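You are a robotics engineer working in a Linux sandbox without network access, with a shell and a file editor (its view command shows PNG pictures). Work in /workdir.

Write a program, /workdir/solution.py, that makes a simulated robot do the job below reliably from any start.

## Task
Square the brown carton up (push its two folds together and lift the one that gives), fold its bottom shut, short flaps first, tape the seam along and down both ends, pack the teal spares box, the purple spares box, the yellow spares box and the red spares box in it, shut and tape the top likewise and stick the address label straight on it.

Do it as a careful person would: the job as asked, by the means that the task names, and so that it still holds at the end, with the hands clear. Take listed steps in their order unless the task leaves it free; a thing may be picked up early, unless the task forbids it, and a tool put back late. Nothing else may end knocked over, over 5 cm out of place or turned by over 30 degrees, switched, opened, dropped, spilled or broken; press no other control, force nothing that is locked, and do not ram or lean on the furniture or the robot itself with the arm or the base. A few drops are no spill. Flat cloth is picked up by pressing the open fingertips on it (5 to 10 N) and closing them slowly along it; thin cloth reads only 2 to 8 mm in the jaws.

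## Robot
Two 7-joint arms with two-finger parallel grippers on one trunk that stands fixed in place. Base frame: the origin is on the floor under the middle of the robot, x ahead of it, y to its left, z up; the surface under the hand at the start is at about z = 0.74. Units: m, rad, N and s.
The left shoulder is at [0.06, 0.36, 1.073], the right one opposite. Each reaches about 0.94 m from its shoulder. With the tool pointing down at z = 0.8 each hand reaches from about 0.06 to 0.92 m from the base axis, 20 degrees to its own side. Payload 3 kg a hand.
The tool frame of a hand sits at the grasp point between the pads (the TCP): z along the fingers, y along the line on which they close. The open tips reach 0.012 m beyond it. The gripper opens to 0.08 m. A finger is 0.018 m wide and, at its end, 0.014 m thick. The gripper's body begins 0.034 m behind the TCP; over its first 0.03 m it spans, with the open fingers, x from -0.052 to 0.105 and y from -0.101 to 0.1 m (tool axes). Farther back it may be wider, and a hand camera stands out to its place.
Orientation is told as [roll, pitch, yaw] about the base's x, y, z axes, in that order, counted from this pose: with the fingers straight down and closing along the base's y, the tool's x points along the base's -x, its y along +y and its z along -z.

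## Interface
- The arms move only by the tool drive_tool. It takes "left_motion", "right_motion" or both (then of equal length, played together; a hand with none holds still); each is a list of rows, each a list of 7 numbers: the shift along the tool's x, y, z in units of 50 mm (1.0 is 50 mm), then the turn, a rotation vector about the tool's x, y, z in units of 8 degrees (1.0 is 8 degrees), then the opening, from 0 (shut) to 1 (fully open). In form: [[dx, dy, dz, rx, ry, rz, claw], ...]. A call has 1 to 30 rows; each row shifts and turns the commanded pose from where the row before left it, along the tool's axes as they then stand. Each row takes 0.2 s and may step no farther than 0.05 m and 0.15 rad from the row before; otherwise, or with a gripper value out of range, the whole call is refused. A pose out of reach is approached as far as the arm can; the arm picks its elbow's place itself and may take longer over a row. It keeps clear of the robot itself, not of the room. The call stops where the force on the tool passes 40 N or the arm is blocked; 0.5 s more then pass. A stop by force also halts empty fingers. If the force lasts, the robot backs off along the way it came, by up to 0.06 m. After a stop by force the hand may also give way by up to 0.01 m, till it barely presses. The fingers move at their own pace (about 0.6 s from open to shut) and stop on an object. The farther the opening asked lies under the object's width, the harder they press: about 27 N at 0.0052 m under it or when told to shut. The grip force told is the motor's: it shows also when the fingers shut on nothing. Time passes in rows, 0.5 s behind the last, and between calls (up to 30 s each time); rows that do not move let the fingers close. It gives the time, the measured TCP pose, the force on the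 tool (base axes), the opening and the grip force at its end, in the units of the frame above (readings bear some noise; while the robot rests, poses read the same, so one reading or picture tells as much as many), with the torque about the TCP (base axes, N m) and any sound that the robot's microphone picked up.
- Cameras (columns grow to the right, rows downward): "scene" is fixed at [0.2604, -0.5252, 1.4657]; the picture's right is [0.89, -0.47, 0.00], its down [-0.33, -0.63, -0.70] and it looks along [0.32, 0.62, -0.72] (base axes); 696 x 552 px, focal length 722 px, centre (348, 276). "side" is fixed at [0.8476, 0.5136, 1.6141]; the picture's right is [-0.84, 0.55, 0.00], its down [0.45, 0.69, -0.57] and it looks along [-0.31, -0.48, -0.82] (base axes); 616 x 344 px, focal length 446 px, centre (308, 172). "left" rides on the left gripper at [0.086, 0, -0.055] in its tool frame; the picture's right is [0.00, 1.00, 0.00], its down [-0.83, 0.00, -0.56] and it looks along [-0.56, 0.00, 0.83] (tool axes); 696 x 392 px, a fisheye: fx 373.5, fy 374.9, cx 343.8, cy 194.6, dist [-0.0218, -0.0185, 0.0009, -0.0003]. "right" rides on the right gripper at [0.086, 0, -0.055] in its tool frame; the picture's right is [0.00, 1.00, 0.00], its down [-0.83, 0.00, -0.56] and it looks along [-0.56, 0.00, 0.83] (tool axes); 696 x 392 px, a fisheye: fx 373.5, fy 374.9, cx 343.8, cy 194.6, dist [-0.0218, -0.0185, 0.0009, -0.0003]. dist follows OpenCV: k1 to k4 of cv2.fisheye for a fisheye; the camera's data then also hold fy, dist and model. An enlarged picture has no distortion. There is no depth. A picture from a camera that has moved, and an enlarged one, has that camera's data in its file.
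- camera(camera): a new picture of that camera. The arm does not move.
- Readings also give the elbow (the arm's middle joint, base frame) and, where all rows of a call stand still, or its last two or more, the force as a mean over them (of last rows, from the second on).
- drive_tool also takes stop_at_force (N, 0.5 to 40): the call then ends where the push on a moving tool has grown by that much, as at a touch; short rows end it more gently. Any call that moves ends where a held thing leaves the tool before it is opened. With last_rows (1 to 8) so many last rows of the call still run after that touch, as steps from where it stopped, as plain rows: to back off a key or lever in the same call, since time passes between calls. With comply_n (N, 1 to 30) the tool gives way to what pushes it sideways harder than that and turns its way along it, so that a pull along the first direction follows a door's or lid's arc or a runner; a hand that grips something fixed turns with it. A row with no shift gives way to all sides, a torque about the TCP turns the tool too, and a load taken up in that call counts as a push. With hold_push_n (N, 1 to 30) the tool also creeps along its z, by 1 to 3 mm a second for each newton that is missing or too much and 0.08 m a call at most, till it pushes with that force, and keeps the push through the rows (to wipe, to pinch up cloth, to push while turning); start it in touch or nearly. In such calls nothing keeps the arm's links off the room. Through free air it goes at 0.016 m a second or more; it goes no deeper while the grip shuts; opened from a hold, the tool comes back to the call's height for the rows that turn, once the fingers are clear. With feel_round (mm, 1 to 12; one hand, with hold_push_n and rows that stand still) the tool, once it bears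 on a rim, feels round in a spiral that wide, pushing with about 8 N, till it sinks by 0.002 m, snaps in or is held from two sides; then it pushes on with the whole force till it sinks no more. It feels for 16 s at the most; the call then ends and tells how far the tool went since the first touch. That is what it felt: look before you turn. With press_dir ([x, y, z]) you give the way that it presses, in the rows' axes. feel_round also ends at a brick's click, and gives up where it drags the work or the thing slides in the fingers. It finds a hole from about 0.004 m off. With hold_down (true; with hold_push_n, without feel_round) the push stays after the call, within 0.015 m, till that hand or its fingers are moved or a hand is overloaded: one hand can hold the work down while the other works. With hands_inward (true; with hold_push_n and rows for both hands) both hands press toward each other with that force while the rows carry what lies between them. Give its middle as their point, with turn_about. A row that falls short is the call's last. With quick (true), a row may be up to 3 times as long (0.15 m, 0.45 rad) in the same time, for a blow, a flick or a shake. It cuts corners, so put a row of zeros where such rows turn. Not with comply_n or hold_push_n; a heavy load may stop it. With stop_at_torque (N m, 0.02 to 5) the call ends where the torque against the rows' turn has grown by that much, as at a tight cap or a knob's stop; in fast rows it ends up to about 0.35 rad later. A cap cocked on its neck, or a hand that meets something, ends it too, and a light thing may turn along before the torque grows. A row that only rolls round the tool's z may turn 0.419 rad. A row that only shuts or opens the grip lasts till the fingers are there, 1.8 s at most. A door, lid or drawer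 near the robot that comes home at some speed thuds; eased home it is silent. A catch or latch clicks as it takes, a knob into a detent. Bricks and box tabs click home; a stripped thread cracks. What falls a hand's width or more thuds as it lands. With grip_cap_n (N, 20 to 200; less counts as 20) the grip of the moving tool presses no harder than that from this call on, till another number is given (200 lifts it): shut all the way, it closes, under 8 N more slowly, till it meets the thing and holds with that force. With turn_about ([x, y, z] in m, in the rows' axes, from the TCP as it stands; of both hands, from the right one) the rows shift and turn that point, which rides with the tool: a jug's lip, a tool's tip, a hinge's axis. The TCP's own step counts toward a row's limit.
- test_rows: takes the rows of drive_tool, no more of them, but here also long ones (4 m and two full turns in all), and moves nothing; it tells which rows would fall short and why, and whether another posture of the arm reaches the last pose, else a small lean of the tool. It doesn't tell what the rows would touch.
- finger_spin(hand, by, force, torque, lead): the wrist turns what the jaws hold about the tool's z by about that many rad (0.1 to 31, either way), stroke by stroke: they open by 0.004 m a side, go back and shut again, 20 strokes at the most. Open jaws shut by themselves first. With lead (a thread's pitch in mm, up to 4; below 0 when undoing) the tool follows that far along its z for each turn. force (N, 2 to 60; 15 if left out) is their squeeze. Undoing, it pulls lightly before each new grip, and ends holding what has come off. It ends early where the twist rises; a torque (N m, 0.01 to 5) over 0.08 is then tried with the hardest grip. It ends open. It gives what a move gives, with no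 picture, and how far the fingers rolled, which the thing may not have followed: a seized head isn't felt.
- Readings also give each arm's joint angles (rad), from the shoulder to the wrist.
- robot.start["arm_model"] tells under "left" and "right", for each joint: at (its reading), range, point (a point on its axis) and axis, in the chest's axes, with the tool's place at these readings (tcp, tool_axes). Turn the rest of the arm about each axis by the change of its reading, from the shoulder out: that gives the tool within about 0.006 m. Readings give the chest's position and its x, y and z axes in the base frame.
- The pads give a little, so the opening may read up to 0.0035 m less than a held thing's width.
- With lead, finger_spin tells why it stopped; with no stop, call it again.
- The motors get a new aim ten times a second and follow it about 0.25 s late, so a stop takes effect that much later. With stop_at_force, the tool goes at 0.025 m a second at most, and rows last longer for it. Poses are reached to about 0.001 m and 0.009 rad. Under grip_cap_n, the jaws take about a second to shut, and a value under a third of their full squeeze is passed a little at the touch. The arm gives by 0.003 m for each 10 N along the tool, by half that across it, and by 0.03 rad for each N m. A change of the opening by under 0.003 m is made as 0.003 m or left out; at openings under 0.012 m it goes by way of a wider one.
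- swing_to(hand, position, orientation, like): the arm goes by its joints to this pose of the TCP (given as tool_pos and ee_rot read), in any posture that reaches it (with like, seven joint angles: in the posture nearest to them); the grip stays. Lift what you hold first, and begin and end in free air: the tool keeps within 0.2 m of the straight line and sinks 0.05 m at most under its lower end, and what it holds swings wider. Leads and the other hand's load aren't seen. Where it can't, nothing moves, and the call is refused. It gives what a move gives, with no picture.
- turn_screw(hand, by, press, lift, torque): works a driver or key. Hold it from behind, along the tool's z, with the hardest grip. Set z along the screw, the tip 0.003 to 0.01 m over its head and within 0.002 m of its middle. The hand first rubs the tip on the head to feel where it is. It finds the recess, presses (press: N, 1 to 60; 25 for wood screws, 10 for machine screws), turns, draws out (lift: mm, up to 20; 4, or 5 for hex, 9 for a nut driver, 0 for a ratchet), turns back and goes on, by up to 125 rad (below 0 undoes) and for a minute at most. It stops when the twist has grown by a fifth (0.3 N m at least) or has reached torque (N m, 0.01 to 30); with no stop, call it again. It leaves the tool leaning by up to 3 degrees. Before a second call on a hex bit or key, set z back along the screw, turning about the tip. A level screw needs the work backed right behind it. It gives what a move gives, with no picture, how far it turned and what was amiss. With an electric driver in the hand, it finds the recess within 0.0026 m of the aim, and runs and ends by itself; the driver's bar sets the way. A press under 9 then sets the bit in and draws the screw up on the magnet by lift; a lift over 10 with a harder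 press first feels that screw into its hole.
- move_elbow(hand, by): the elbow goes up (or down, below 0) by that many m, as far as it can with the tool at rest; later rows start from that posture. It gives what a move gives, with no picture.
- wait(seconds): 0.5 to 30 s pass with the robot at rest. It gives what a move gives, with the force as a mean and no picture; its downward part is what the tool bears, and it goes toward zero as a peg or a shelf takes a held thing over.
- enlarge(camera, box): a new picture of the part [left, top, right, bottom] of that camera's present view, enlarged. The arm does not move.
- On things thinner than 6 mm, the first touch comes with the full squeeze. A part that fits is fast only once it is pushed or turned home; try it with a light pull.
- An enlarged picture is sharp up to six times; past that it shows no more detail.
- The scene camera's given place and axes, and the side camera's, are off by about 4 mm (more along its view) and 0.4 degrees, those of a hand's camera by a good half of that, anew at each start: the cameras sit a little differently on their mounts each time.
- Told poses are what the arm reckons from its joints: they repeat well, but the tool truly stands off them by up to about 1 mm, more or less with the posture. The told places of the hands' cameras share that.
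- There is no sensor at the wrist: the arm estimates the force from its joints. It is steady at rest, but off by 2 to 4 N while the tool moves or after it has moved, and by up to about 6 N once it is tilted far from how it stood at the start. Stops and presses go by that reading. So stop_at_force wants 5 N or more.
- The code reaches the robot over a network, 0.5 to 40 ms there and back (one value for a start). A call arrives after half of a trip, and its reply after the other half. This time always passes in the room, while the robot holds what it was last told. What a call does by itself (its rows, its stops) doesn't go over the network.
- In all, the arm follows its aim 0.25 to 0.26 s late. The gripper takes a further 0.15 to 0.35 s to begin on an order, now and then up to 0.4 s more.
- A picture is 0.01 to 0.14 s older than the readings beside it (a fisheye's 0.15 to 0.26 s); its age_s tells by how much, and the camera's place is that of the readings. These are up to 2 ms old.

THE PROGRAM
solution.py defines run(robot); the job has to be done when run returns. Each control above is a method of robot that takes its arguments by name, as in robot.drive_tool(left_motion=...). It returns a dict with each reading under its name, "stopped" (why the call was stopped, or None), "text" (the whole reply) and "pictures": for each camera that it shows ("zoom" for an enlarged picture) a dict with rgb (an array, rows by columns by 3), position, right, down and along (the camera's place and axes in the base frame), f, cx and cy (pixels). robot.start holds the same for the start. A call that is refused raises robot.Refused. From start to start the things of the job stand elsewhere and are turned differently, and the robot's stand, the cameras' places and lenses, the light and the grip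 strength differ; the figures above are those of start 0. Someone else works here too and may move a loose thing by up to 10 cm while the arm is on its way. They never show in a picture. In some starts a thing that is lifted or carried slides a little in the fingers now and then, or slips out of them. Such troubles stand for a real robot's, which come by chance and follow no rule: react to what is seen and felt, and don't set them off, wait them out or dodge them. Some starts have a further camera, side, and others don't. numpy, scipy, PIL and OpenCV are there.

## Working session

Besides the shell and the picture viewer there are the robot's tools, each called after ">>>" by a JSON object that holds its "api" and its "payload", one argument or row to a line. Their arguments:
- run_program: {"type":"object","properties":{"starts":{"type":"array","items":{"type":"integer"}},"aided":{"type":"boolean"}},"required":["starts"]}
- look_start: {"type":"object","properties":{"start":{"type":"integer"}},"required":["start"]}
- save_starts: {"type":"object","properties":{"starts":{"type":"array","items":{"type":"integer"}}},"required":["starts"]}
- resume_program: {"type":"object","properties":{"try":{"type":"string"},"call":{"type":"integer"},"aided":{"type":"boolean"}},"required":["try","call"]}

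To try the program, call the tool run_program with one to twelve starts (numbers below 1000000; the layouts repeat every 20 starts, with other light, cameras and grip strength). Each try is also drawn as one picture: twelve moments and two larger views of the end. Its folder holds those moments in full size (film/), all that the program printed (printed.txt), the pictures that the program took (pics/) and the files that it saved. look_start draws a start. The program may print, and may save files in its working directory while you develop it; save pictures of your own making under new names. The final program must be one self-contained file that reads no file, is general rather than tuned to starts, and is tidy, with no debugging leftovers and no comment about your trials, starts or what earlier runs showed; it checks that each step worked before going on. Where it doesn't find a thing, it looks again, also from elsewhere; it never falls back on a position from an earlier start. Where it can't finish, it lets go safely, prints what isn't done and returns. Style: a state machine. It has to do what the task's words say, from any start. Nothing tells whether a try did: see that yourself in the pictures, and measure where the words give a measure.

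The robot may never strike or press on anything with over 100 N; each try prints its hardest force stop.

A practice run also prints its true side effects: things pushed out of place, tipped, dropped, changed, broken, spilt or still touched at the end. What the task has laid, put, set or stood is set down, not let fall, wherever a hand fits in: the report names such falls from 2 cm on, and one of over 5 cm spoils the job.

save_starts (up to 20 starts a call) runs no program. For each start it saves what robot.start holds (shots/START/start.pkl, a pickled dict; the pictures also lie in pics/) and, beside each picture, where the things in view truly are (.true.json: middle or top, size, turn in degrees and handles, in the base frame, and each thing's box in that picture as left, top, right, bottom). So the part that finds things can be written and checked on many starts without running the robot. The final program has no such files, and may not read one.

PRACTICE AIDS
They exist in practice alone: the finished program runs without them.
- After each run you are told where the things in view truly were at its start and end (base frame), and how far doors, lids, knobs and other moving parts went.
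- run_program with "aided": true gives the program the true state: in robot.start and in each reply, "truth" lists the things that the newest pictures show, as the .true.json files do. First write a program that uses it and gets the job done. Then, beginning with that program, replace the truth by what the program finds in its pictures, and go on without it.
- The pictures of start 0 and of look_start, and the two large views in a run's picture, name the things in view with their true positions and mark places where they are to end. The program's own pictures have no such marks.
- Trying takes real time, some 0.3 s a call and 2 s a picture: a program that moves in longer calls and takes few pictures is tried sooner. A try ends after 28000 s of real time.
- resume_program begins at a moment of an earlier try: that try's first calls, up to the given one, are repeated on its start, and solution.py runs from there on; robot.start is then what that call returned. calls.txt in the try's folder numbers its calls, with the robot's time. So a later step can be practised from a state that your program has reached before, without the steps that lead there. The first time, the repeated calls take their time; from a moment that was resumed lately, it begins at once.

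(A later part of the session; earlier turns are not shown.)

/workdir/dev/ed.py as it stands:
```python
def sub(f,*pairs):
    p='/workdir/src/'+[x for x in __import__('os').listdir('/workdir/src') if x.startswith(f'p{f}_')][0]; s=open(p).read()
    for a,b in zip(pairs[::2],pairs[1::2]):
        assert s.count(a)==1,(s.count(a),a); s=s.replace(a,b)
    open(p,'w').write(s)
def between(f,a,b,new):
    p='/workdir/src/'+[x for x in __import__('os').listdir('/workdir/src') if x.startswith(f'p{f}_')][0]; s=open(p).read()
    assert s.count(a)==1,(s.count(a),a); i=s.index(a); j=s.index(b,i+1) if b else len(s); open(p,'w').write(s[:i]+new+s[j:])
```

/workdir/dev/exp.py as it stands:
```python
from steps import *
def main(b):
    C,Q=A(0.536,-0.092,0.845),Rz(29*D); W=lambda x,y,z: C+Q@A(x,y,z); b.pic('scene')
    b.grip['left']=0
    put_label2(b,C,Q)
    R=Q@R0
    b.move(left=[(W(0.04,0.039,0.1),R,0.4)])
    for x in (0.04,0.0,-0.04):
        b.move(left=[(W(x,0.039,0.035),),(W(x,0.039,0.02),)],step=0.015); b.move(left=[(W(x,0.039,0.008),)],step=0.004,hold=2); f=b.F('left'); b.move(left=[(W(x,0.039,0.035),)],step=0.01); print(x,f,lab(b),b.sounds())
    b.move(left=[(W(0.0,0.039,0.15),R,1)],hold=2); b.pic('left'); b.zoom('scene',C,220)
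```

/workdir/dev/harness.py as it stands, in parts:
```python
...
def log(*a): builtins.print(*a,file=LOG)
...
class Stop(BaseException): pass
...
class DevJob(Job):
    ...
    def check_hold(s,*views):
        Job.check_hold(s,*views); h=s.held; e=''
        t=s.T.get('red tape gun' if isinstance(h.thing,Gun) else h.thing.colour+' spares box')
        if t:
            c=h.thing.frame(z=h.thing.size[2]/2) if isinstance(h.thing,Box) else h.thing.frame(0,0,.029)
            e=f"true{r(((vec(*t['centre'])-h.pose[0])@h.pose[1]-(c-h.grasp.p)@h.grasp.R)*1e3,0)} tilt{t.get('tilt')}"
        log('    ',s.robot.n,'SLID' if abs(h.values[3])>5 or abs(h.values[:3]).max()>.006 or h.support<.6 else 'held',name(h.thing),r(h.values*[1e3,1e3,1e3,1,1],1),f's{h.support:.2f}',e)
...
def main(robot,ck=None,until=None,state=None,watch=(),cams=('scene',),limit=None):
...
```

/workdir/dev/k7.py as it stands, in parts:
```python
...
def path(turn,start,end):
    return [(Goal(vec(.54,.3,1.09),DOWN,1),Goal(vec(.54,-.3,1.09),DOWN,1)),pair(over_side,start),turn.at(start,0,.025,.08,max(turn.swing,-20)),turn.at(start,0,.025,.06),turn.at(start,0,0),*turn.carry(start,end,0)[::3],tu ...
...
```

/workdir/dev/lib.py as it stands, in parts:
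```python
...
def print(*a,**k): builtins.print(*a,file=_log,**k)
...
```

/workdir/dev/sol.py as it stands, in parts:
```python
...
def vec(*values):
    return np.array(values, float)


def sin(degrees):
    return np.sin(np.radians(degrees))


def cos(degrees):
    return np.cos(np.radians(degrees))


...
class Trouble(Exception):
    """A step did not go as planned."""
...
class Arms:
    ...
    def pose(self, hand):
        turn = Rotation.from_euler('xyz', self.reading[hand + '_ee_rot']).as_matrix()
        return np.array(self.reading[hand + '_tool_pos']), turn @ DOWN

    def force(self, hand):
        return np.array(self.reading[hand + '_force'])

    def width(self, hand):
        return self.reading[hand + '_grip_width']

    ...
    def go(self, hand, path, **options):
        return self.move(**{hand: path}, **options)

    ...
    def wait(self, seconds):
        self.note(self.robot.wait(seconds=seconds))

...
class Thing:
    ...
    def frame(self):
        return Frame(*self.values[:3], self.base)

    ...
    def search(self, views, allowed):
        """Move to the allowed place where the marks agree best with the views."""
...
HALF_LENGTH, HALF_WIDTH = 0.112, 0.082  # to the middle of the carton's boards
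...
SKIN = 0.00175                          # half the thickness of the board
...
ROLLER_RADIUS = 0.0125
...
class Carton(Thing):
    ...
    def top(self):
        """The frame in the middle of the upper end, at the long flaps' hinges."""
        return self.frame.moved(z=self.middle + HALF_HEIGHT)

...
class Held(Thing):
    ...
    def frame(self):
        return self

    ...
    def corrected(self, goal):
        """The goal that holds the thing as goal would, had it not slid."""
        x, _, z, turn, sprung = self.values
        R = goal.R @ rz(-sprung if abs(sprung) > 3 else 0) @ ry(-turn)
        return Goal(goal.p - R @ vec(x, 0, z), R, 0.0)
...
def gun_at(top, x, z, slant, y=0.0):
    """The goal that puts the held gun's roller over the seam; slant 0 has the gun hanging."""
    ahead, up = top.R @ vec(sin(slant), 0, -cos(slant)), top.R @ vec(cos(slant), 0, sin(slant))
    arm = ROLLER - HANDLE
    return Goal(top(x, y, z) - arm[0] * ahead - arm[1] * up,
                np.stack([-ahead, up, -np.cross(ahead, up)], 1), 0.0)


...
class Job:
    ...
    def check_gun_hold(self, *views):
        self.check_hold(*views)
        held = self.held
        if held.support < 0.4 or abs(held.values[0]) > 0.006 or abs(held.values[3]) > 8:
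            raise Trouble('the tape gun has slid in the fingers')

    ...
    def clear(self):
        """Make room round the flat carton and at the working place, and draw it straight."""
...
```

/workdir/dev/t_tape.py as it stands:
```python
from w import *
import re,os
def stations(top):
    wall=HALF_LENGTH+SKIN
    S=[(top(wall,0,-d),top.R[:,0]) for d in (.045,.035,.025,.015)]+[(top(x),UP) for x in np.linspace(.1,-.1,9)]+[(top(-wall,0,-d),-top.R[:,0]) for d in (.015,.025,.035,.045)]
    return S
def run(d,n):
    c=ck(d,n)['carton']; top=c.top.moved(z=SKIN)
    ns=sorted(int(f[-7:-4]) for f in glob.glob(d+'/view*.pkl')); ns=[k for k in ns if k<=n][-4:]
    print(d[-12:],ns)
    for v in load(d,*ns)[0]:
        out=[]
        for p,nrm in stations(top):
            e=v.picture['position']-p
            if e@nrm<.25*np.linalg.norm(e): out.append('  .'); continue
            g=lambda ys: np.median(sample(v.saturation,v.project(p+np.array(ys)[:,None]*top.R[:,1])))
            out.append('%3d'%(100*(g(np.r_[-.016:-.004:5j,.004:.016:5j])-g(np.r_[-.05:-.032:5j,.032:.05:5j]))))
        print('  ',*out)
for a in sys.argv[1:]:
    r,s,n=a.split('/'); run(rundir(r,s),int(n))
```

View /workdir/v/m.png

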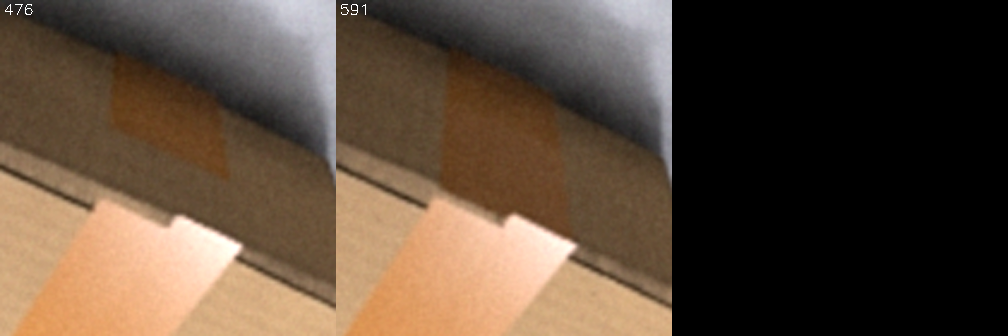

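```bash
cd /workdir; python3 - <<'E'
import glob,re,numpy as np
G={}
for f in sorted(glob.glob('runs/*/trace.txt')):
    st=int(f.split('start')[1].split('/')[0].split('_')[0])
    L=[l for l in open(f) if 'tape_far_end' in l]
    g=[float(m) for l in L for m in re.findall(r'R\[[^]]*\] F\[[^]]*\] T\[[^]]*\] w[0-9.]+ g([0-9.]+)',l)]
    w=[float(m) for l in L for m in re.findall(r'R\[[^]]*\] F\[[^]]*\] T\[[^]]*\] w([0-9.]+)',l)]
    if g and int(f[5:8])>=85: G[st]=(round(np.median(g),1),round((np.percentile(w,90)-min(w))*1e3,1))
print(sorted((v,k) for k,v in G.items()))
E
grep -l "does not stick to the far" runs/*/printed.txt
```

```text
[((np.float64(20.0), np.float64(0.6)), 75), ((np.float64(20.9), np.float64(0.4)), 39), ((np.float64(21.0), np.float64(0.7)), 86), ((np.float64(21.1), np.float64(0.5)), 9), ((np.float64(21.8), np.float64(0.3)), 29), ((np.float64(21.9), np.float64(0.0)), 69), ((np.float64(23.0), np.float64(0.4)), 77), ((np.float64(23.0), np.float64(0.7)), 30), ((np.float64(23.0), np.float64(0.8)), 52), ((np.float64(23.2), np.float64(0.3)), 20), ((np.float64(25.0), np.float64(0.2)), 47), ((np.float64(27.0), np.float64(0.3)), 79), ((np.float64(28.0), np.float64(0.3)), 1), ((np.float64(28.0), np.float64(0.4)), 35), ((np.float64(28.9), np.float64(0.0)), 64), ((np.float64(29.0), np.float64(0.2)), 36), ((np.float64(29.0), np.float64(0.3)), 65), ((np.float64(29.0), np.float64(0.4)), 78), ((np.float64(29.2), np.float64(0.2)), 51), ((np.float64(30.0), np.float64(0.0)), 58), ((np.float64(30.0), np.float64(0.2)), 46), ((np.float64(30.0), np.float64(0.4)), 27), ((np.float64(31.9), np.float64(0.3)), 2), ((np.float64(32.0), np.float64(0.0)), 72), ((np.float64(32.0), np.float64(0.3)), 24), ((np.float64(33.1), np.float64(0.0)), 17), ((np.float64(34.0), np.float64(0.0)), 67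), ((np.float64(34.0), np.float64(0.3)), 26), ((np.float64(34.1), np.float64(0.2)), 25), ((np.float64(34.1), np.float64(0.2)), 50), ((np.float64(35.0), np.float64(0.3)), 74), ((np.float64(35.1), np.float64(0.0)), 44), ((np.float64(36.0), np.float64(0.0)), 22), ((np.float64(38.0), np.float64(0.0)), 32), ((np.float64(38.1), np.float64(0.2)), 73), ((np.float64(38.9), np.float64(0.0)), 87), ((np.float64(39.0), np.float64(0.0)), 13), ((np.float64(39.0), np.float64(0.0)), 33), ((np.float64(40.9), np.float64(0.0)), 76), ((np.float64(41.0), np.float64(0.0)), 70), ((np.float64(41.1), np.float64(0.0)), 23), ((np.float64(41.2), np.float64(0.1)), 40), ((np.float64(41.8), np.float64(0.0)), 38), ((np.float64(42.0), np.float64(0.0)), 37), ((np.float64(42.9), np.float64(0.0)), 28), ((np.float64(42.9), np.float64(0.0)), 31), ((np.float64(43.1), np.float64(0.0)), 34), ((np.float64(44.0), np.float64(0.0)), 21), ((np.float64(44.0), np.float64(0.0)), 71), ((np.float64(44.9), np.float64(0.0)), 3)]
runs/106_start50/printed.txt
runs/117_start86/printed.txt
runs/118_start86/printed.txt
```

```bash
cd /workdir; cat > dev/x1.py <<'E'
import harness,sol,cv2
from harness import *
def tape_far_end(self,top):
    arms, r, wall = self.arms, ROLLER_RADIUS, HALF_LENGTH + SKIN
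    arms.go('right', [gun_at(top, 0.15, 0.03, 0, y=-0.05), gun_at(top, 0.15, -0.03, 5)])
    self.check_gun_hold()
    def roll(*path,step=.008,hold=4):
        arms.heard=''
        arms.go('right',[self.held.corrected(gun_at(top,wall+r-d/1e3,z/1e3,s)) for d,z,s in path],step=step,turn=3.5,hold=hold)
        F=top.R.T@arms.force('right')
        return f"{path[-1][:2]}:{F[0]-free[0]:.1f},{(arms.width('right')-.0221)*1e3:.1f}{'R' if 'rip' in arms.heard else ''}{'SNAP' if 'snap' in arms.heard else ''}".replace(', ','/')
    def begin(s=5):
        nonlocal free
        roll((-12,arms.pose('right')[0][2]*0+zl[0],s),(-12,60,s),(-30,90,s),step=.02); roll((-12,-42,s),step=.02); roll((-6,-42,s)); free=top.R.T@arms.force('right')
    free=np.zeros(3); zl=[-30]
    begin(); log('static',*[roll((d,-42,5),step=.004) for d in range(3,24,2)]); zl=[-42]
    for k in (0,4,8):
        begin(); log('A',k,*[roll((d,-42,5),step=.004) for d in (5,7,9,11,15)],*[roll((15+k*u/3,-42+u*14,5)) for u in (1,2,3)]); zl=[0]
    begin(); out=[roll((d,-42,5),step=.004) for d in (5,7,9,11,15)]
    for z in (-28,-14,-2): out+=[roll((7,z,5)),roll((15,z,5),step=.004)]
    log('B',*out)
    for s in (12,-5):
        begin(s); log('slant',s,*[roll((d,-42,s),step=.004) for d in (5,7,9,11,15)],*[roll((15,-42+u*14,s)) for u in (1,2,3)])
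    roll((-12,0,5)); self.check_hold()
    raise Stop()
DevJob.tape_far_end=tape_far_end
E
cat > solution.py <<'E'
import sys; sys.path.insert(0,'/workdir/dev')
import harness,x1
def run(robot): harness.main(robot,ck='/workdir/runs/118_start86/ck406.pkl')
E
```

```text
(no output)
```

>>> {"api": "resume_program", "payload": {
  "try": "118_start86",
  "call": 406,
  "aided": true
}}

```text
start 86: the program ran to its end; ended at 1086 s after 110 calls; force stops 0; side effects: spares back top is still touched; spares front top is still touched; sc gun is still touched; picture: runs/121_start86/film.png
truly, at the start (base frame, m): brown carton middle [0.48, -0.072, 0.742], turned -82.0 degrees; teal spares box middle [0.64, 0.364, 0.76], turned -93.0 degrees; brown carton inside top [0.436, -0.078, 0.823], turned -82.0 degrees; purple spares box middle [0.578, 0.242, 0.761], turned -102.0 degrees; yellow spares box middle [0.463, 0.169, 0.756], turned 165.0 degrees; red spares box middle [0.465, 0.268, 0.752], turned 159.0 degrees; address label middle [0.759, 0.119, 0.815], turned -130.0 degrees; brown carton back top flap middle [0.593, -0.218, 0.751], turned to 0.0 degrees (shut 90.0, open 0.0); brown carton right top flap middle [0.593, -0.248, 0.745], turned to -0.0 degrees (shut 90.0, open 0.0); brown carton front top flap middle [0.571, -0.059, 0.742], turned to 0.0 degrees (shut 90.0, open 0.0); brown carton left top flap middle [0.563, -0.03, 0.748], turned to 0.0 degrees (shut 90.0, open 0.0); brown carton back wall middle [0.502, -0.23, 0.751], turned to 178.0 degrees (shut 90.0, open 0.0); brown carton right wall middle [0.506, -0.26, 0.745], turned to 2.0 degrees (shut 90.0, open 0.0); brown carton left wall middle [0.476, -0.042, 0.748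], turned to 2.0 degrees (shut 90.0, open 0.0); brown carton back bottom flap middle [0.412, -0.243, 0.751], turned to 0.0 degrees (shut 90.0, open 0.0); brown carton right bottom flap middle [0.42, -0.272, 0.745], turned to -0.0 degrees (shut 90.0, open 0.0)
truly, at the end (base frame, m): brown carton middle [0.484, -0.023, 0.792], turned 29.0 degrees; teal spares box middle [0.544, -0.126, 0.763], turned -151.0 degrees; yellow spares box middle [0.543, -0.123, 0.799], turned -151.0 degrees; red spares box middle [0.506, -0.058, 0.798], turned 29.0 degrees; address label middle [0.759, 0.119, 0.815], turned -130.0 degrees; brown carton left top flap middle [0.463, -0.126, 0.839], turned to 90.0 degrees (shut 90.0, open 0.0); brown carton front top flap middle [0.503, -0.059, 0.843], turned to 90.3 degrees (shut 90.0, open 0.0); brown carton back top flap middle [0.549, -0.128, 0.843], turned to 90.2 degrees (shut 90.0, open 0.0); red tape gun middle [0.681, -0.006, 0.973], turned 63.0 degrees; brown carton left wall middle [0.428, -0.148, 0.792], turned to 87.6 degrees (shut 90.0, open 0.0); brown carton right top flap middle [0.589, -0.06, 0.835], turned to 96.1 degrees (shut 90.0, open 0.0); brown carton back wall middle [0.568, -0.163, 0.792], turned to 92.4 degrees (shut 90.0, open 0.0); brown carton right bottom flap middle [0.589, -0.06, 0.746], turned to 90.3 degrees (shut 90.0, open 0.0); brown carton right wall middle [0.624, -0.039, 0.792], turned to 87.6 degrees (shut 90.0, open 0.0); label feeder middle [0.779, 0.103, 0.777], turned -130.0 degrees; carton leaflet middle [0.974, -0.135, 0.873], turned -90.0 degrees
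truly, parts that move: brown carton back top flap turns from 90 (shut) to 0 (open) degrees: 0 at the start, 0 to 90.2 on the way, 90.2 at the end; brown carton right top flap turns from 90 (shut) to 0 (open) degrees: -0 at the start, -0 to 96.2 on the way, 96.1 at the end; brown carton front top flap turns from 90 (shut) to 0 (open) degrees: 0 at the start, 0 to 90.3 on the way, 90.3 at the end; brown carton left top flap turns from 90 (shut) to 0 (open) degrees: 0 at the start, 0 to 90 on the way, 90 at the end; brown carton back wall turns from 90 (shut) to 0 (open) degrees: 178 at the start, 92.4 to 178 on the way, 92.4 at the end; brown carton right wall turns from 90 (shut) to 0 (open) degrees: 2 at the start, 2 to 87.6 on the way, 87.6 at the end; brown carton left wall turns from 90 (shut) to 0 (open) degrees: 2 at the start, 2 to 87.6 on the way, 87.6 at the end; brown carton back bottom flap turns from 90 (shut) to 0 (open) degrees: 0 at the start, 0 to 90 on the way, 90 at the end
```

```bash
cd /workdir; cp dev/good_117.py solution.py; grep -v "near\|find\|drive_tool" runs/121_start86/log.txt | cut -c1-260
```

```text
[406|884s] tape
     421 held Gun [0.0 0.2 1.5 0.4 1.2] s0.86 true[-0.0 -0.0 0.0] tilt0
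     425 held Gun [2.5 1.2 1.7 1.1 -0.2] s0.68 true[1.0 1.0 1.0] tilt91
     431 held Gun [2.5 0.7 1.3 1.0 0.1] s0.95 true[1.0 0.0 1.0] tilt91
static (3/-42):2.0,0.0 (5/-42):3.1,0.0 (7/-42):3.6,0.0 (9/-42):4.1,0.0R (11/-42):2.9,0.3 (13/-42):1.6,0.3 (15/-42):2.8,0.7 (17/-42):3.0,0.7 (19/-42):4.1,1.0 (21/-42):3.9,1.0 (23/-42):3.1,1.3
A 0 (5/-42):4.4,0.0 (7/-42):5.7,0.0 (9/-42):6.4,0.0 (11/-42):5.9,0.3 (15/-42):5.5,0.7 (15.0/-28):4.0,0.7 (15.0/-14):4.7,0.7 (15.0/0):4.2,0.7
A 4 (5/-42):2.9,0.0 (7/-42):1.9,0.0 (9/-42):3.0,0.0 (11/-42):3.6,0.3 (15/-42):3.7,0.7 (16.333333333333332/-28):3.4,1.0 (17.666666666666668/-14):2.2,1.0R (19.0/0):0.9,1.3R
A 8 (5/-42):3.5,0.0 (7/-42):4.6,0.0 (9/-42):4.4,0.0 (11/-42):4.5,0.3 (15/-42):3.0,0.7 (17.666666666666668/-28):2.5,1.0R (20.333333333333332/-14):4.4,1.3 (23.0/0):3.9,1.7R
B (5/-42):2.7,0.0 (7/-42):3.1,0.0 (9/-42):2.0,0.0 (11/-42):2.6,0.3 (15/-42):2.6,0.7R (7/-28):1.6,0.0 (15/-28):3.1,0.7RSNAP (7/-14):2.3,0.0 (15/-14):3.9,0.7 (7/-2):2.1,0.0 (15/-2):2.6,0.7
slant 12 (5/-42):2.1,0.0 (7/-42):3.9,0.0 (9/-42):5.0,0.0 (11/-42):4.0,0.3 (15/-42):4.0,0.3 (15/-28):3.1,0.7 (15/-14):2.6,0.7 (15/0):2.0,0.7
slant -5 (5/-42):2.0,0.0 (7/-42):3.0,0.0 (9/-42):1.3,0.3 (11/-42):1.9,0.3 (15/-42):3.2,0.7 (15/-28):2.4,1.0 (15/-14):3.5,1.0 (15/0):3.4,1.0
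     516 held Gun [2.5 -0.8 -5.3 -1.1 1.7] s0.74 true[-12.0 0.0 2.0] tilt93
END done 5 {('lay_down', 1, 4): 3} 1086s
```

```bash
cd /workdir; grep -n "rip\|snap" runs/121_start86/trace.txt | sed -E 's/ q\[[^]]*\] el\[[^]]*\]//g; s/^[0-9]+://' | cut -c1-150; echo; grep -c . runs/121_start86/trace.txt; dev/T 121 86 478 496 | cut -c1-120; ls dev/exp.py dev/e.py dev/t_tape.py; git log --oneline 2>/dev/null | head -3
```

```text
438 947s tape:1977 R[0.647 -0.028 0.971] F[8.6 -0.8 -5.3] T[0.91 -0.51 0.69] w0.0221 g21.2 ['rip'] 
446 961s tape:1977 R[0.68 -0.008 1.103] F[2.0 -1.4 -4.9] T[0.6 0.04 0.34] w0.0221 g20.4 ['snap'] 
466 997s tape:1977 R[0.639 -0.032 0.999] F[6.6 0.9 -5.8] T[0.97 -0.54 0.45] w0.0231 g21.3 ['rip'] 
467 998s tape:1977 R[0.637 -0.032 1.013] F[5.5 0.3 -6.3] T[0.79 -0.38 0.48] w0.0234 g20.7 ['rip'] 
468 1001s tape:1977 R[0.679 -0.008 1.102] F[3.5 -2.4 -5.6] T[0.54 0.01 0.45] w0.0221 g20.5 ['snap'] 
476 1015s tape:1977 R[0.639 -0.032 0.984] F[5.7 0.8 -4.5] T[0.73 -0.44 0.33] w0.0231 g21.2 ['rip'] 
478 1018s tape:1977 R[0.634 -0.034 1.013] F[6.9 1.5 -4.6] T[0.86 -0.6 0.57] w0.0238 g21.0 ['rip'] 
479 1021s tape:1977 R[0.679 -0.008 1.102] F[1.3 -1.5 -4.8] T[0.25 0.01 0.23] w0.0221 g21.4 ['snap'] 
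486 1033s tape:1977 R[0.64 -0.03 0.97] F[5.9 0.4 -4.5] T[0.87 -0.55 0.46] w0.0228 g21.3 ['rip'] 
488 1037s tape:1977 R[0.64 -0.03 0.984] F[6.7 0.1 -5.5] T[0.9 -0.59 0.58] w0.0228 g21.2 ['snap, rip'] 
493 1047s tape:1977 R[0.661 -0.019 1.102] F[2.8 0.8 -6.0] T[0.47 0.07 0.56] w0.0221 g21.1 ['snap'] 

100
478 tape:1977 R[.634 -.034 1.013] F[6.9 1.5 -4.6] T[.86 -.6 .57] w.0238 g21.0 ['rip'] 
479 tape:1977 R[.679 -.008 1.102] F[1.3 -1.5 -4.8] T[.25 .01 .23] w.0221 g21.4 ['snap'] 
480 tape:1977 R[.664 -.018 .97] F[3.5 -1.6 -4.7] T[.41 -.08 .49] w.0221 g2.9  
481 tape:1977 R[.658 -.021 .97] F[4.2 -1.8 -5.4] T[.57 .19 .38] w.0221 g21.2  
482 tape:1977 R[.649 -.026 .97] F[6.2 .1 -5.0] T[.91 -.3 .58] w.0221 g2.8  
483 tape:1977 R[.647 -.027 .97] F[6.6 .3 -5.5] T[.99 -.44 .66] w.0221 g21.3  
484 tape:1977 R[.646 -.027 .97] F[5.6 -.2 -5.0] T[.89 -.45 .44] w.0221 g21.3  
485 tape:1977 R[.644 -.029 .97] F[6.1 .2 -4.7] T[.93 -.53 .35] w.0224 g21.0  
486 tape:1977 R[.64 -.03 .97] F[5.9 .4 -4.5] T[.87 -.55 .46] w.0228 g21.3 ['rip'] 
487 tape:1977 R[.647 -.027 .984] F[5.4 -.7 -4.9] T[.59 -.17 .28] w.0221 g21.0  
488 tape:1977 R[.64 -.03 .984] F[6.7 .1 -5.5] T[.9 -.59 .58] w.0228 g21.2 ['snap, rip'] 
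489 tape:1977 R[.647 -.027 .998] F[6.4 -1.0 -5.7] T[.57 -.09 .57] w.0221 g2.9  
490 tape:1977 R[.64 -.03 .998] F[7.0 1.1 -4.9] T[.88 -.58 .55] w.0228 g2.7  
491 tape:1977 R[.647 -.027 1.01] F[5.5 .2 -6.0] T[.63 -.22 .48] w.0221 g21.4  
492 tape:1977 R[.641 -.03 1.01] F[5.8 .7 -5.9] T[1.0 -.47 .38] w.0228 g2.8  
493 tape:1977 R[.661 -.019 1.102] F[2.8 .8 -6.0] T[.47 .07 .56] w.0221 g21.1 ['snap'] 
494 tape:1977 R[.646 -.028 .971] F[2.3 -.9 -5.5] T[.34 .16 .5] w.0221 g2.8  
495 tape:1977 R[.64 -.031 .97] F[2.9 -.8 -3.7] T[.34 .11 .38] w.0221 g2.7  
496 tape:1977 R[.631 -.035 .971] F[4.8 .2 -4.7] T[.72 -.05 .77] w.0221 g21.4  
dev/e.py
dev/exp.py
dev/t_tape.py
```

```bash
cd /workdir; python3 - <<'E'
import glob,re,numpy as np
ay=np.array([-np.sin(np.radians(28)),np.cos(np.radians(28)),0])
for f in sorted(glob.glob('runs/116_*/trace.txt')+glob.glob('runs/118_*/trace.txt')):
    out=[];n=0
    for l in open(f):
        if 'tape_far_end' in l:
            m=re.search(r'R\[([^]]*)\] F\[([^]]*)\] T\[([^]]*)\] w([0-9.]+) g([0-9.]+)',l); p,F,T=[np.array(m[i].split(),float) for i in(1,2,3)]
            if 'roll' not in l: out.append([]); T0=None; continue
            if T0 is None: T0=T@ay; z0=p[2]; g=m[5]; continue
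            if p[2]<z0+.05: out[-1].append(f"{-(T@ay-T0)/.171:.1f}{'R' if 'rip' in l else ''}{'^' if p[2]>z0+.02 else ''}")
    print(f[5:16],g,' | '.join(' '.join(o) for o in out[:4]))
E
```

```text
116_start70 41.0 2.6 4.2R 6.3 4.4R^ | 2.6 5.0R 6.6 3.3R^
116_start71 44.3 3.9 5.4R 6.1 3.3R^ | 2.9 4.2R 7.3 1.4R^
116_start72 32.0 3.2 4.8R 7.0 2.9R^ | 3.7 4.5R 5.2 3.8R^
116_start73 38.1 3.6 4.5R 6.5 3.2R^ | 4.4R 7.3 2.2R^
116_start74 35.2 4.0 6.6R 7.1 4.9R^ | 5.1R 6.6 3.4R^
116_start75 20.0 2.3 2.7 3.8R 3.8 2.2R^ | 3.7 3.6 3.8R 5.0 3.1R^
116_start76 41.0 4.0R 6.3 3.7R^ | 3.3 4.6R 6.5 2.0R^
116_start77 23.0 3.0 4.1 4.5R 5.2 3.0R^ | 3.4 4.0 4.5R 4.7 2.0R^
116_start78 29.3 4.8R 5.4 3.3R^ | 4.3 4.9R 6.3 2.3R^
116_start79 26.8 3.9 5.3R 5.8 3.6R^ | 2.5R 4.5 1.6R^
118_start86 21.2 2.5 3.1 2.9 4.1R 4.8 2.5R^ | 2.9 3.1 3.4 3.8R 3.7 1.3^ | 4.0 3.9 3.4R 4.4 1.5^ | 1.8 2.4 3.4R 3.3 1.3^
118_start87 39.6 4.2R 5.9 2.6R^ | 3.6R 5.8 3.1R^
```

```bash
cd /workdir; python3 - <<'E'
import glob,re,numpy as np
a=np.radians(29); ay=np.array([-np.sin(a),np.cos(a),0]); ax=np.array([np.cos(a),np.sin(a),0])
for l in open('runs/121_start86/trace.txt'):
    n=int(l.split()[0])
    if 433<=n<=516:
        m=re.search(r'R\[([^]]*)\] F\[([^]]*)\] T\[([^]]*)\] w([0-9.]+) g([0-9.]+)',l); p,F,T=[np.array(m[i].split(),float) for i in(1,2,3)]
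        if p[2]>1.05: print(); continue
        print(f"{(p@ax)*1e3:.0f}/{p[2]*1e3-1000:.0f}:{-(T@ay+.1)/.171:.1f}{'R' if 'rip' in l else ''}",end=' ')
E
```

```text
573/-29:0.2 567/-29:1.1 559/-29:1.9 556/-29:3.8 555/-29:4.2 552/-29:4.6R 551/-28:4.1 549/-28:4.5 547/-28:4.0 544/-28:4.4 542/-29:5.0 541/-29:6.0 539/-28:5.6 
573/-29:0.7 567/-29:0.9 556/-29:3.2 555/-29:3.6 552/-29:4.7 551/-28:4.3 547/-29:3.8 546/-15:4.3 546/-1:3.6 546/13:3.5 
572/-30:-0.3 566/-29:0.3 556/-29:2.4 555/-29:4.8 553/-29:4.5 551/-29:4.9 547/-29:3.9 545/-15:4.4 543/-1:4.9R 542/13:3.6R 
572/-30:-0.4 565/-30:-0.8 555/-30:3.6 554/-30:4.2 552/-30:4.2 550/-29:4.7 546/-29:4.1 543/-16:3.7R 540/-2:4.4 538/13:4.9R 
572/-30:1.0 565/-30:0.1 555/-30:3.5 553/-30:4.5 552/-30:4.2 549/-30:4.8 545/-30:4.7R 553/-16:2.0 545/-16:5.0R 553/-2:1.5 545/-2:4.9 553/10:2.3 546/10:4.7 
551/-29:-0.4 545/-30:-0.2 535/-29:1.7 533/-29:2.3 531/-30:3.7 529/-29:4.0 525/-29:3.9 525/-15:3.4 525/-2:3.7 525/12:3.5 
601/-37:1.6 595/-36:0.5 584/-36:4.3 583/-36:4.6 581/-36:4.8 580/-36:4.4 575/-36:3.7 575/-22:4.6 575/-8:4.7 575/6:3.9 572/12:1.0 
```

```bash
cd /workdir; cat > dev/x1.py <<'E'
import harness,sol,cv2
from harness import *
TRIALS=[]
def tape_far_end(self,top):
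    arms, r, wall = self.arms, ROLLER_RADIUS, HALF_LENGTH + SKIN
    depth,ramp,s=TRIALS.pop(0); self.visits.clear()
    arms.go('right', [gun_at(top, 0.15, 0.03, 0, y=-0.05), gun_at(top, 0.15, -0.03, s)])
    self.check_gun_hold()
    T=lambda: -(top.R.T@arms.reading['right_wrist_torque'])[1]/.171
    def roll(*path,step=.008,hold=4):
        arms.heard=''
        arms.go('right',[self.held.corrected(gun_at(top,wall+r-d/1e3,z/1e3,s)) for d,z in path],step=step,turn=3.5,hold=hold)
        return f"{path[-1][0]:.0f}/{path[-1][1]:.0f}:{T()-free:.1f},{(arms.width('right')-.0221)*1e3:.1f}{'R' if 'rip' in arms.heard else ''}{'SNAP' if 'snap' in arms.heard else ''}"
    free=0; roll((-6,-42)); free=T()
    out=[roll((d,-42),step=.004) for d in (9,depth)]+[roll((depth+ramp*u/3,-42+u*13)) for u in (1,2,3)]
    roll((depth+ramp,17),(24.5,17),step=.004); roll((24.5,60))
    self.robot.camera(camera='right'); t=self.robot.T['red tape gun']; p,R=arms.pose('right'); h=self.held
    log('TRIAL',depth,ramp,s,*out,'slid',harness.r(((vec(*t['centre'])-p)@R-(h.thing.frame(0,0,.029)-h.grasp.p)@h.grasp.R)*1e3,0),t['tilt'])
    if not TRIALS: raise Stop()
    raise Trouble('trial')
DevJob.tape_far_end=tape_far_end
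E
grep -n "\] tape" runs/116_start75/log.txt; cat > solution.py <<'E'
import sys; sys.path.insert(0,'/workdir/dev')
import harness,x1
x1.TRIALS+=[(15,0,5),(21,0,5),(26,0,5),(19,8,5),(23,8,5),(19,8,15),(30,0,5)]
def run(robot): harness.main(robot,ck='/workdir/runs/118_start86/ck406.pkl')
E
```

```text
38:[179|414s] tape
124:[486|1042s] tape
```

>>> {"api": "resume_program", "payload": {
  "try": "118_start86",
  "call": 406,
  "aided": true
}}

```text
start 86: the program ran to its end; ended at 1531 s after 334 calls; force stops 0; side effects: spares back top is still touched; spares front top is still touched; sc gun is still touched; picture: runs/122_start86/film.png
truly, at the start (base frame, m): brown carton middle [0.48, -0.072, 0.742], turned -82.0 degrees; teal spares box middle [0.64, 0.364, 0.76], turned -93.0 degrees; brown carton inside top [0.436, -0.078, 0.823], turned -82.0 degrees; purple spares box middle [0.578, 0.242, 0.761], turned -102.0 degrees; yellow spares box middle [0.463, 0.169, 0.756], turned 165.0 degrees; red spares box middle [0.465, 0.268, 0.752], turned 159.0 degrees; address label middle [0.759, 0.119, 0.815], turned -130.0 degrees; brown carton back top flap middle [0.593, -0.218, 0.751], turned to 0.0 degrees (shut 90.0, open 0.0); brown carton right top flap middle [0.593, -0.248, 0.745], turned to -0.0 degrees (shut 90.0, open 0.0); brown carton front top flap middle [0.571, -0.059, 0.742], turned to 0.0 degrees (shut 90.0, open 0.0); brown carton left top flap middle [0.563, -0.03, 0.748], turned to 0.0 degrees (shut 90.0, open 0.0); brown carton back wall middle [0.502, -0.23, 0.751], turned to 178.0 degrees (shut 90.0, open 0.0); brown carton right wall middle [0.506, -0.26, 0.745], turned to 2.0 degrees (shut 90.0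, open 0.0); brown carton left wall middle [0.476, -0.042, 0.748], turned to 2.0 degrees (shut 90.0, open 0.0); brown carton back bottom flap middle [0.412, -0.243, 0.751], turned to 0.0 degrees (shut 90.0, open 0.0); brown carton right bottom flap middle [0.42, -0.272, 0.745], turned to -0.0 degrees (shut 90.0, open 0.0)
truly, at the end (base frame, m): brown carton middle [0.482, -0.026, 0.792], turned 29.0 degrees; red spares box middle [0.504, -0.06, 0.798], turned 29.0 degrees; address label middle [0.759, 0.119, 0.815], turned -130.0 degrees; brown carton left top flap middle [0.461, -0.129, 0.839], turned to 90.0 degrees (shut 90.0, open 0.0); brown carton front top flap middle [0.502, -0.061, 0.843], turned to 90.3 degrees (shut 90.0, open 0.0); brown carton back top flap middle [0.547, -0.13, 0.843], turned to 90.2 degrees (shut 90.0, open 0.0); red tape gun middle [0.647, -0.029, 1.045], turned 51.0 degrees; brown carton right top flap middle [0.588, -0.063, 0.835], turned to 96.0 degrees (shut 90.0, open 0.0); brown carton left wall middle [0.426, -0.15, 0.792], turned to 87.7 degrees (shut 90.0, open 0.0); brown carton back wall middle [0.566, -0.166, 0.792], turned to 92.3 degrees (shut 90.0, open 0.0); brown carton right bottom flap middle [0.588, -0.063, 0.746], turned to 90.2 degrees (shut 90.0, open 0.0); label feeder middle [0.779, 0.103, 0.777], turned -130.0 degrees; carton leaflet middle [0.974, -0.135, 0.873], turned -90.0 degrees
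truly, parts that move: brown carton back top flap turns from 90 (shut) to 0 (open) degrees: 0 at the start, 0 to 90.3 on the way, 90.2 at the end; brown carton right top flap turns from 90 (shut) to 0 (open) degrees: -0 at the start, -0 to 96.2 on the way, 96 at the end; brown carton front top flap turns from 90 (shut) to 0 (open) degrees: 0 at the start, 0 to 90.3 on the way, 90.3 at the end; brown carton left top flap turns from 90 (shut) to 0 (open) degrees: 0 at the start, 0 to 90.5 on the way, 90 at the end; brown carton back wall turns from 90 (shut) to 0 (open) degrees: 178 at the start, 92.3 to 178 on the way, 92.3 at the end; brown carton right wall turns from 90 (shut) to 0 (open) degrees: 2 at the start, 2 to 87.7 on the way, 87.7 at the end; brown carton left wall turns from 90 (shut) to 0 (open) degrees: 2 at the start, 2 to 87.7 on the way, 87.7 at the end; brown carton back bottom flap turns from 90 (shut) to 0 (open) degrees: 0 at the start, 0 to 90 on the way, 90 at the end
tape: trial
tape: trial
tape: trial
tape: trial
tape: trial
tape: trial
```

```bash
cd /workdir; cp dev/good_117.py solution.py; grep "TRIAL\|!!\|Trace" runs/122_start86/log.txt | grep -v trial | cut -c1-260
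```

```text
TRIAL 15 0 5 9/-42:5.0,0.0 15/-42:4.4,0.3R 15/-29:4.0,0.7 15/-16:4.2,0.7 15/-3:3.4,0.7 slid [-1.0 -0.0 1.0] 91
TRIAL 21 0 5 9/-42:2.7,0.0 21/-42:3.9,1.0R 21/-29:3.9,1.0R 21/-16:3.7,1.3 21/-3:2.7,1.3 slid [-1.0 -0.0 2.0] 92
TRIAL 26 0 5 9/-42:2.8,0.0R 26/-42:4.5,1.7 26/-29:4.1,1.7R 26/-16:4.0,1.7R 26/-3:4.9,1.7 slid [-3.0 1.0 2.0] 92
TRIAL 19 8 5 9/-42:3.8,0.3R 19/-42:4.6,1.0 22/-29:4.0,1.3R 24/-16:5.1,1.3 27/-3:4.5,1.7R slid [-3.0 0.0 1.0] 92
TRIAL 23 8 5 9/-42:1.5,0.0 23/-42:3.1,1.0R 26/-29:3.6,1.3R 28/-16:3.3,1.7R 31/-3:3.8,1.7 slid [-3.0 1.0 2.0] 92
TRIAL 19 8 15 9/-42:3.9,0.0 19/-42:4.1,0.7R 22/-29:3.9,1.0R 24/-16:3.4,1.3R 27/-3:3.7,1.3 slid [-2.0 -0.0 2.0] 92
TRIAL 30 0 5 9/-42:1.8,0.3 30/-42:3.9,2.0R 30/-29:3.9,2.0R 30/-16:3.7,2.0 30/-3:4.4,2.0R slid [-3.0 1.0 2.0] 92
```

```bash
cd /workdir; cat > dev/x1.py <<'E'
import harness,sol,cv2
from harness import *
TRIALS=[]
def tape_far_end(self,top):
    arms, r, wall = self.arms, ROLLER_RADIUS, HALF_LENGTH + SKIN
    arms.go('right', [gun_at(top, 0.15, 0.03, 0, y=-0.05), gun_at(top, 0.15, -0.03, 5)])
    self.check_gun_hold(); self.visits.clear()
    T=lambda: -(top.R.T@arms.reading['right_wrist_torque'])[1]/.171
    def roll(*path,step=.008,hold=2):
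        arms.heard=''
        arms.go('right',[self.held.corrected(gun_at(top,wall+r-d/1e3,z/1e3,s)) for d,z in path],step=step,turn=3.5,hold=hold)
        return f"{path[-1][0]:.0f}/{path[-1][1]:.0f}:{T()-free:.1f},{(arms.width('right')-.0221)*1e3:.1f}{'R'*arms.heard.count('rip')}{'SNAP' if 'snap' in arms.heard else ''}"
    for k in range(2):
        ramp,s,step=TRIALS.pop(0)
        free=0; roll((-15,40),(-15,-42),step=.02); roll((-6,-42)); free=T(); out=[]
        for d in range(5,24,3):
            out.append(roll((d,-42),step=.004))
            if 'R' in out[-1]: break
        arms.wait(1.5)
        out.append(roll((d+4,-42),(d+4+ramp/2,-22),step=step,hold=0)); arms.wait(1.5); out.append(roll((d+4+ramp,-2),step=step))
        out.append(roll((d+4+ramp,17),(max(d+4+ramp,24.5),17),step=.004)); roll((24.5,90),step=.02)
        self.robot.camera(camera='right'); t=self.robot.T['red tape gun']; p,R=arms.pose('right'); h=self.held
        log('TRIAL',ramp,s,step,'|',*out,'slid',harness.r(((vec(*t['centre'])-p)@R-(h.thing.frame(0,0,.029)-h.grasp.p)@h.grasp.R)*1e3,0),t['tilt'])
        if not TRIALS: raise Stop()
    raise Trouble('trial')
DevJob.tape_far_end=tape_far_end
E
cat > solution.py <<'E'
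import sys; sys.path.insert(0,'/workdir/dev')
import harness,x1
x1.TRIALS+=[(12,5,.008)]*2+[(12,15,.008)]*2+[(12,22,.008)]*2+[(16,15,.012)]*2
def run(robot): harness.main(robot,ck='/workdir/runs/116_start75/ck179.pkl')
E
```

```text
(no output)
```

>>> {"api": "resume_program", "payload": {
  "try": "116_start75",
  "call": 179,
  "aided": true
}}

```text
start 75: the program ran to its end; ended at 1558 s after 539 calls; force stops 1, the hardest at 40 N; side effects: none; picture: runs/123_start75/film.png
truly, at the start (base frame, m): brown carton middle [0.628, -0.054, 0.742], turned -79.0 degrees; teal spares box middle [0.542, 0.125, 0.76], turned -9.0 degrees; brown carton inside top [0.584, -0.063, 0.823], turned -79.0 degrees; purple spares box middle [0.576, 0.247, 0.761], turned -177.0 degrees; yellow spares box middle [0.466, 0.272, 0.756], turned 155.0 degrees; red spares box middle [0.587, 0.341, 0.752], turned 156.0 degrees; address label middle [0.669, 0.212, 0.815], turned -83.0 degrees; brown carton back bottom flap middle [0.567, -0.228, 0.751], turned to 0.0 degrees (shut 90.0, open 0.0); brown carton back wall middle [0.657, -0.212, 0.751], turned to 178.0 degrees (shut 90.0, open 0.0); brown carton right bottom flap middle [0.576, -0.257, 0.745], turned to -0.0 degrees (shut 90.0, open 0.0); label feeder middle [0.695, 0.215, 0.777], turned -83.0 degrees; brown carton front bottom flap middle [0.538, -0.071, 0.742], turned to 0.0 degrees (shut 90.0, open 0.0); brown carton back top flap middle [0.747, -0.195, 0.751], turned to 0.0 degrees (shut 90.0, open 0.0); red tape gun middle [0.617, -0.388, 0.769], turned -2.0 degrees; brown carton left bottom flap middle [0.536, -0.041, 0.748], turned to 0.0 degrees (shut 90.0, open 0.0); brown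 carton right top flap middle [0.748, -0.225, 0.745], turned to -0.0 degrees (shut 90.0, open 0.0)
truly, at the end (base frame, m): brown carton middle [0.453, -0.04, 0.871], turned -153.0 degrees; teal spares box middle [0.479, 0.169, 0.76], turned 90.0 degrees; brown carton inside top [0.491, -0.113, 0.916], turned -153.0 degrees; purple spares box middle [0.509, 0.35, 0.761], turned 0.0 degrees; yellow spares box middle [0.466, 0.272, 0.756], turned 155.0 degrees; red spares box middle [0.587, 0.341, 0.752], turned 156.0 degrees; address label middle [0.669, 0.212, 0.815], turned -83.0 degrees; brown carton back bottom flap middle [0.504, -0.152, 0.922], turned to 89.8 degrees (shut 90.0, open 0.0); brown carton back wall middle [0.523, -0.188, 0.871], turned to 92.0 degrees (shut 90.0, open 0.0); brown carton right bottom flap middle [0.425, -0.148, 0.918], turned to 89.7 degrees (shut 90.0, open 0.0); brown carton left bottom flap middle [0.551, -0.081, 0.913], turned to 97.3 degrees (shut 90.0, open 0.0); brown carton front bottom flap middle [0.472, -0.076, 0.922], turned to 89.9 degrees (shut 90.0, open 0.0); brown carton right wall middle [0.389, -0.165, 0.871], turned to 88.0 degrees (shut 90.0, open 0.0); brown carton left wall middle [0.588, -0.064, 0.871], turned to 88.0 degrees (shut 90.0, open 0.0); brown carton back top flap middle [0.523, -0.188, 0.78], turned to 0.8 degrees (shut 90.0, open 0.0); label feeder middle [0.695, 0.215, 0.777], turned -83.0 degrees
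truly, parts that move: brown carton back bottom flap turns from 90 (shut) to 0 (open) degrees: 0 at the start, -27.9 to 90.3 on the way, 89.8 at the end; brown carton back wall turns from 90 (shut) to 0 (open) degrees: 178 at the start, 45 to 178 on the way, 92 at the end; brown carton right bottom flap turns from 90 (shut) to 0 (open) degrees: -0 at the start, -0 to 146.2 on the way, 89.7 at the end; brown carton front bottom flap turns from 90 (shut) to 0 (open) degrees: 0 at the start, -27.5 to 90.4 on the way, 89.9 at the end; brown carton back top flap turns from 90 (shut) to 0 (open) degrees: 0 at the start, 0 to 1.7 on the way, 0.8 at the end; brown carton left bottom flap turns from 90 (shut) to 0 (open) degrees: 0 at the start, 0 to 160.6 on the way, 97.3 at the end; brown carton right top flap turns from 90 (shut) to 0 (open) degrees: -0 at the start, -0 to -0 on the way, 0 at the end; brown carton left wall turns from 90 (shut) to 0 (open) degrees: 2 at the start, 2 to 135 on the way, 88 at the end
tape: trial
tape: the carton has moved
tape: stopped in row 10 (right hand): the held thing left the tool; the commanded pose is now the measured one
right_gun: stopped in row 9 (right hand): the held thing left the tool; the commanded pose is now the measured one
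tape: the carton has moved
tape: trial
tape: the carton has moved
tape: stopped in row 4 (right hand): the force on the tool passed its limit at 40 N (the readings are from after the stop) (hand on the other arm); the commanded pose is now the measured one
Not done: tape its bottom, pack the boxes, fold its top shut, tape its top, stick the label on, put the tape gun back
```

```bash
cd /workdir; cp dev/good_117.py solution.py; grep "TRIAL\|!!\|Trace" runs/123_start75/log.txt | grep -v trial | cut -c1-260
```

```text
TRIAL 12 5 0.008 | 5/-42:3.2,-0.1 8/-42:3.7,-0.1 11/-42:3.8,0.3R 21/-22:4.7,1.0R 27/-2:5.4,1.6R 27/17:-0.1,-0.1 slid [-2.0 0.0 2.0] 92
TRIAL 12 5 0.008 | 5/-42:3.0,-0.1 8/-42:3.1,-0.1 11/-42:3.6,0.3 14/-42:4.9,0.6R 24/-22:4.5,1.6R 30/-2:4.2,2.1R 30/17:2.1,1.2 slid [-6.0 -0.0 1.0] 91
!! tape: the carton has moved
!! tape: stopped in row 10 (right hand): the held thing left the tool; the commanded pose is now the measured one
!! right_gun: stopped in row 9 (right hand): the held thing left the tool; the commanded pose is now the measured one
!! tape: the carton has moved
TRIAL 12 15 0.008 | 5/-42:2.9,-0.1 8/-42:4.4,0.0 11/-42:4.9,0.3 14/-42:4.6,0.5 17/-42:5.0,0.6 20/-42:4.4,1.0 23/-42:4.8,1.4 33/-22:6.1,2.1R 39/-2:4.8,2.5R 39/17:-0.7,-0.1R slid [-2.0 0.0 1.0] 91
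TRIAL 12 15 0.008 | 5/-42:1.4,-0.1 8/-42:4.6,-0.1 11/-42:4.6,0.3 14/-42:5.3,0.5 17/-42:4.8,0.8 20/-42:5.5,1.3 23/-42:4.5,1.6 33/-22:4.9,2.3R 39/-2:5.0,2.9R 39/17:0.5,-0.1 slid [-3.0 -0.0 1.0] 90
!! tape: the carton has moved
!! tape: stopped in row 4 (right hand): the force on the tool passed its limit at 40 N (the readings are from after the stop) (hand on the other arm); the commanded pose is now the measured one
!! Not done: tape its bottom, pack the boxes, fold its top shut, tape its top, stick the label on, put the tape gun back
```

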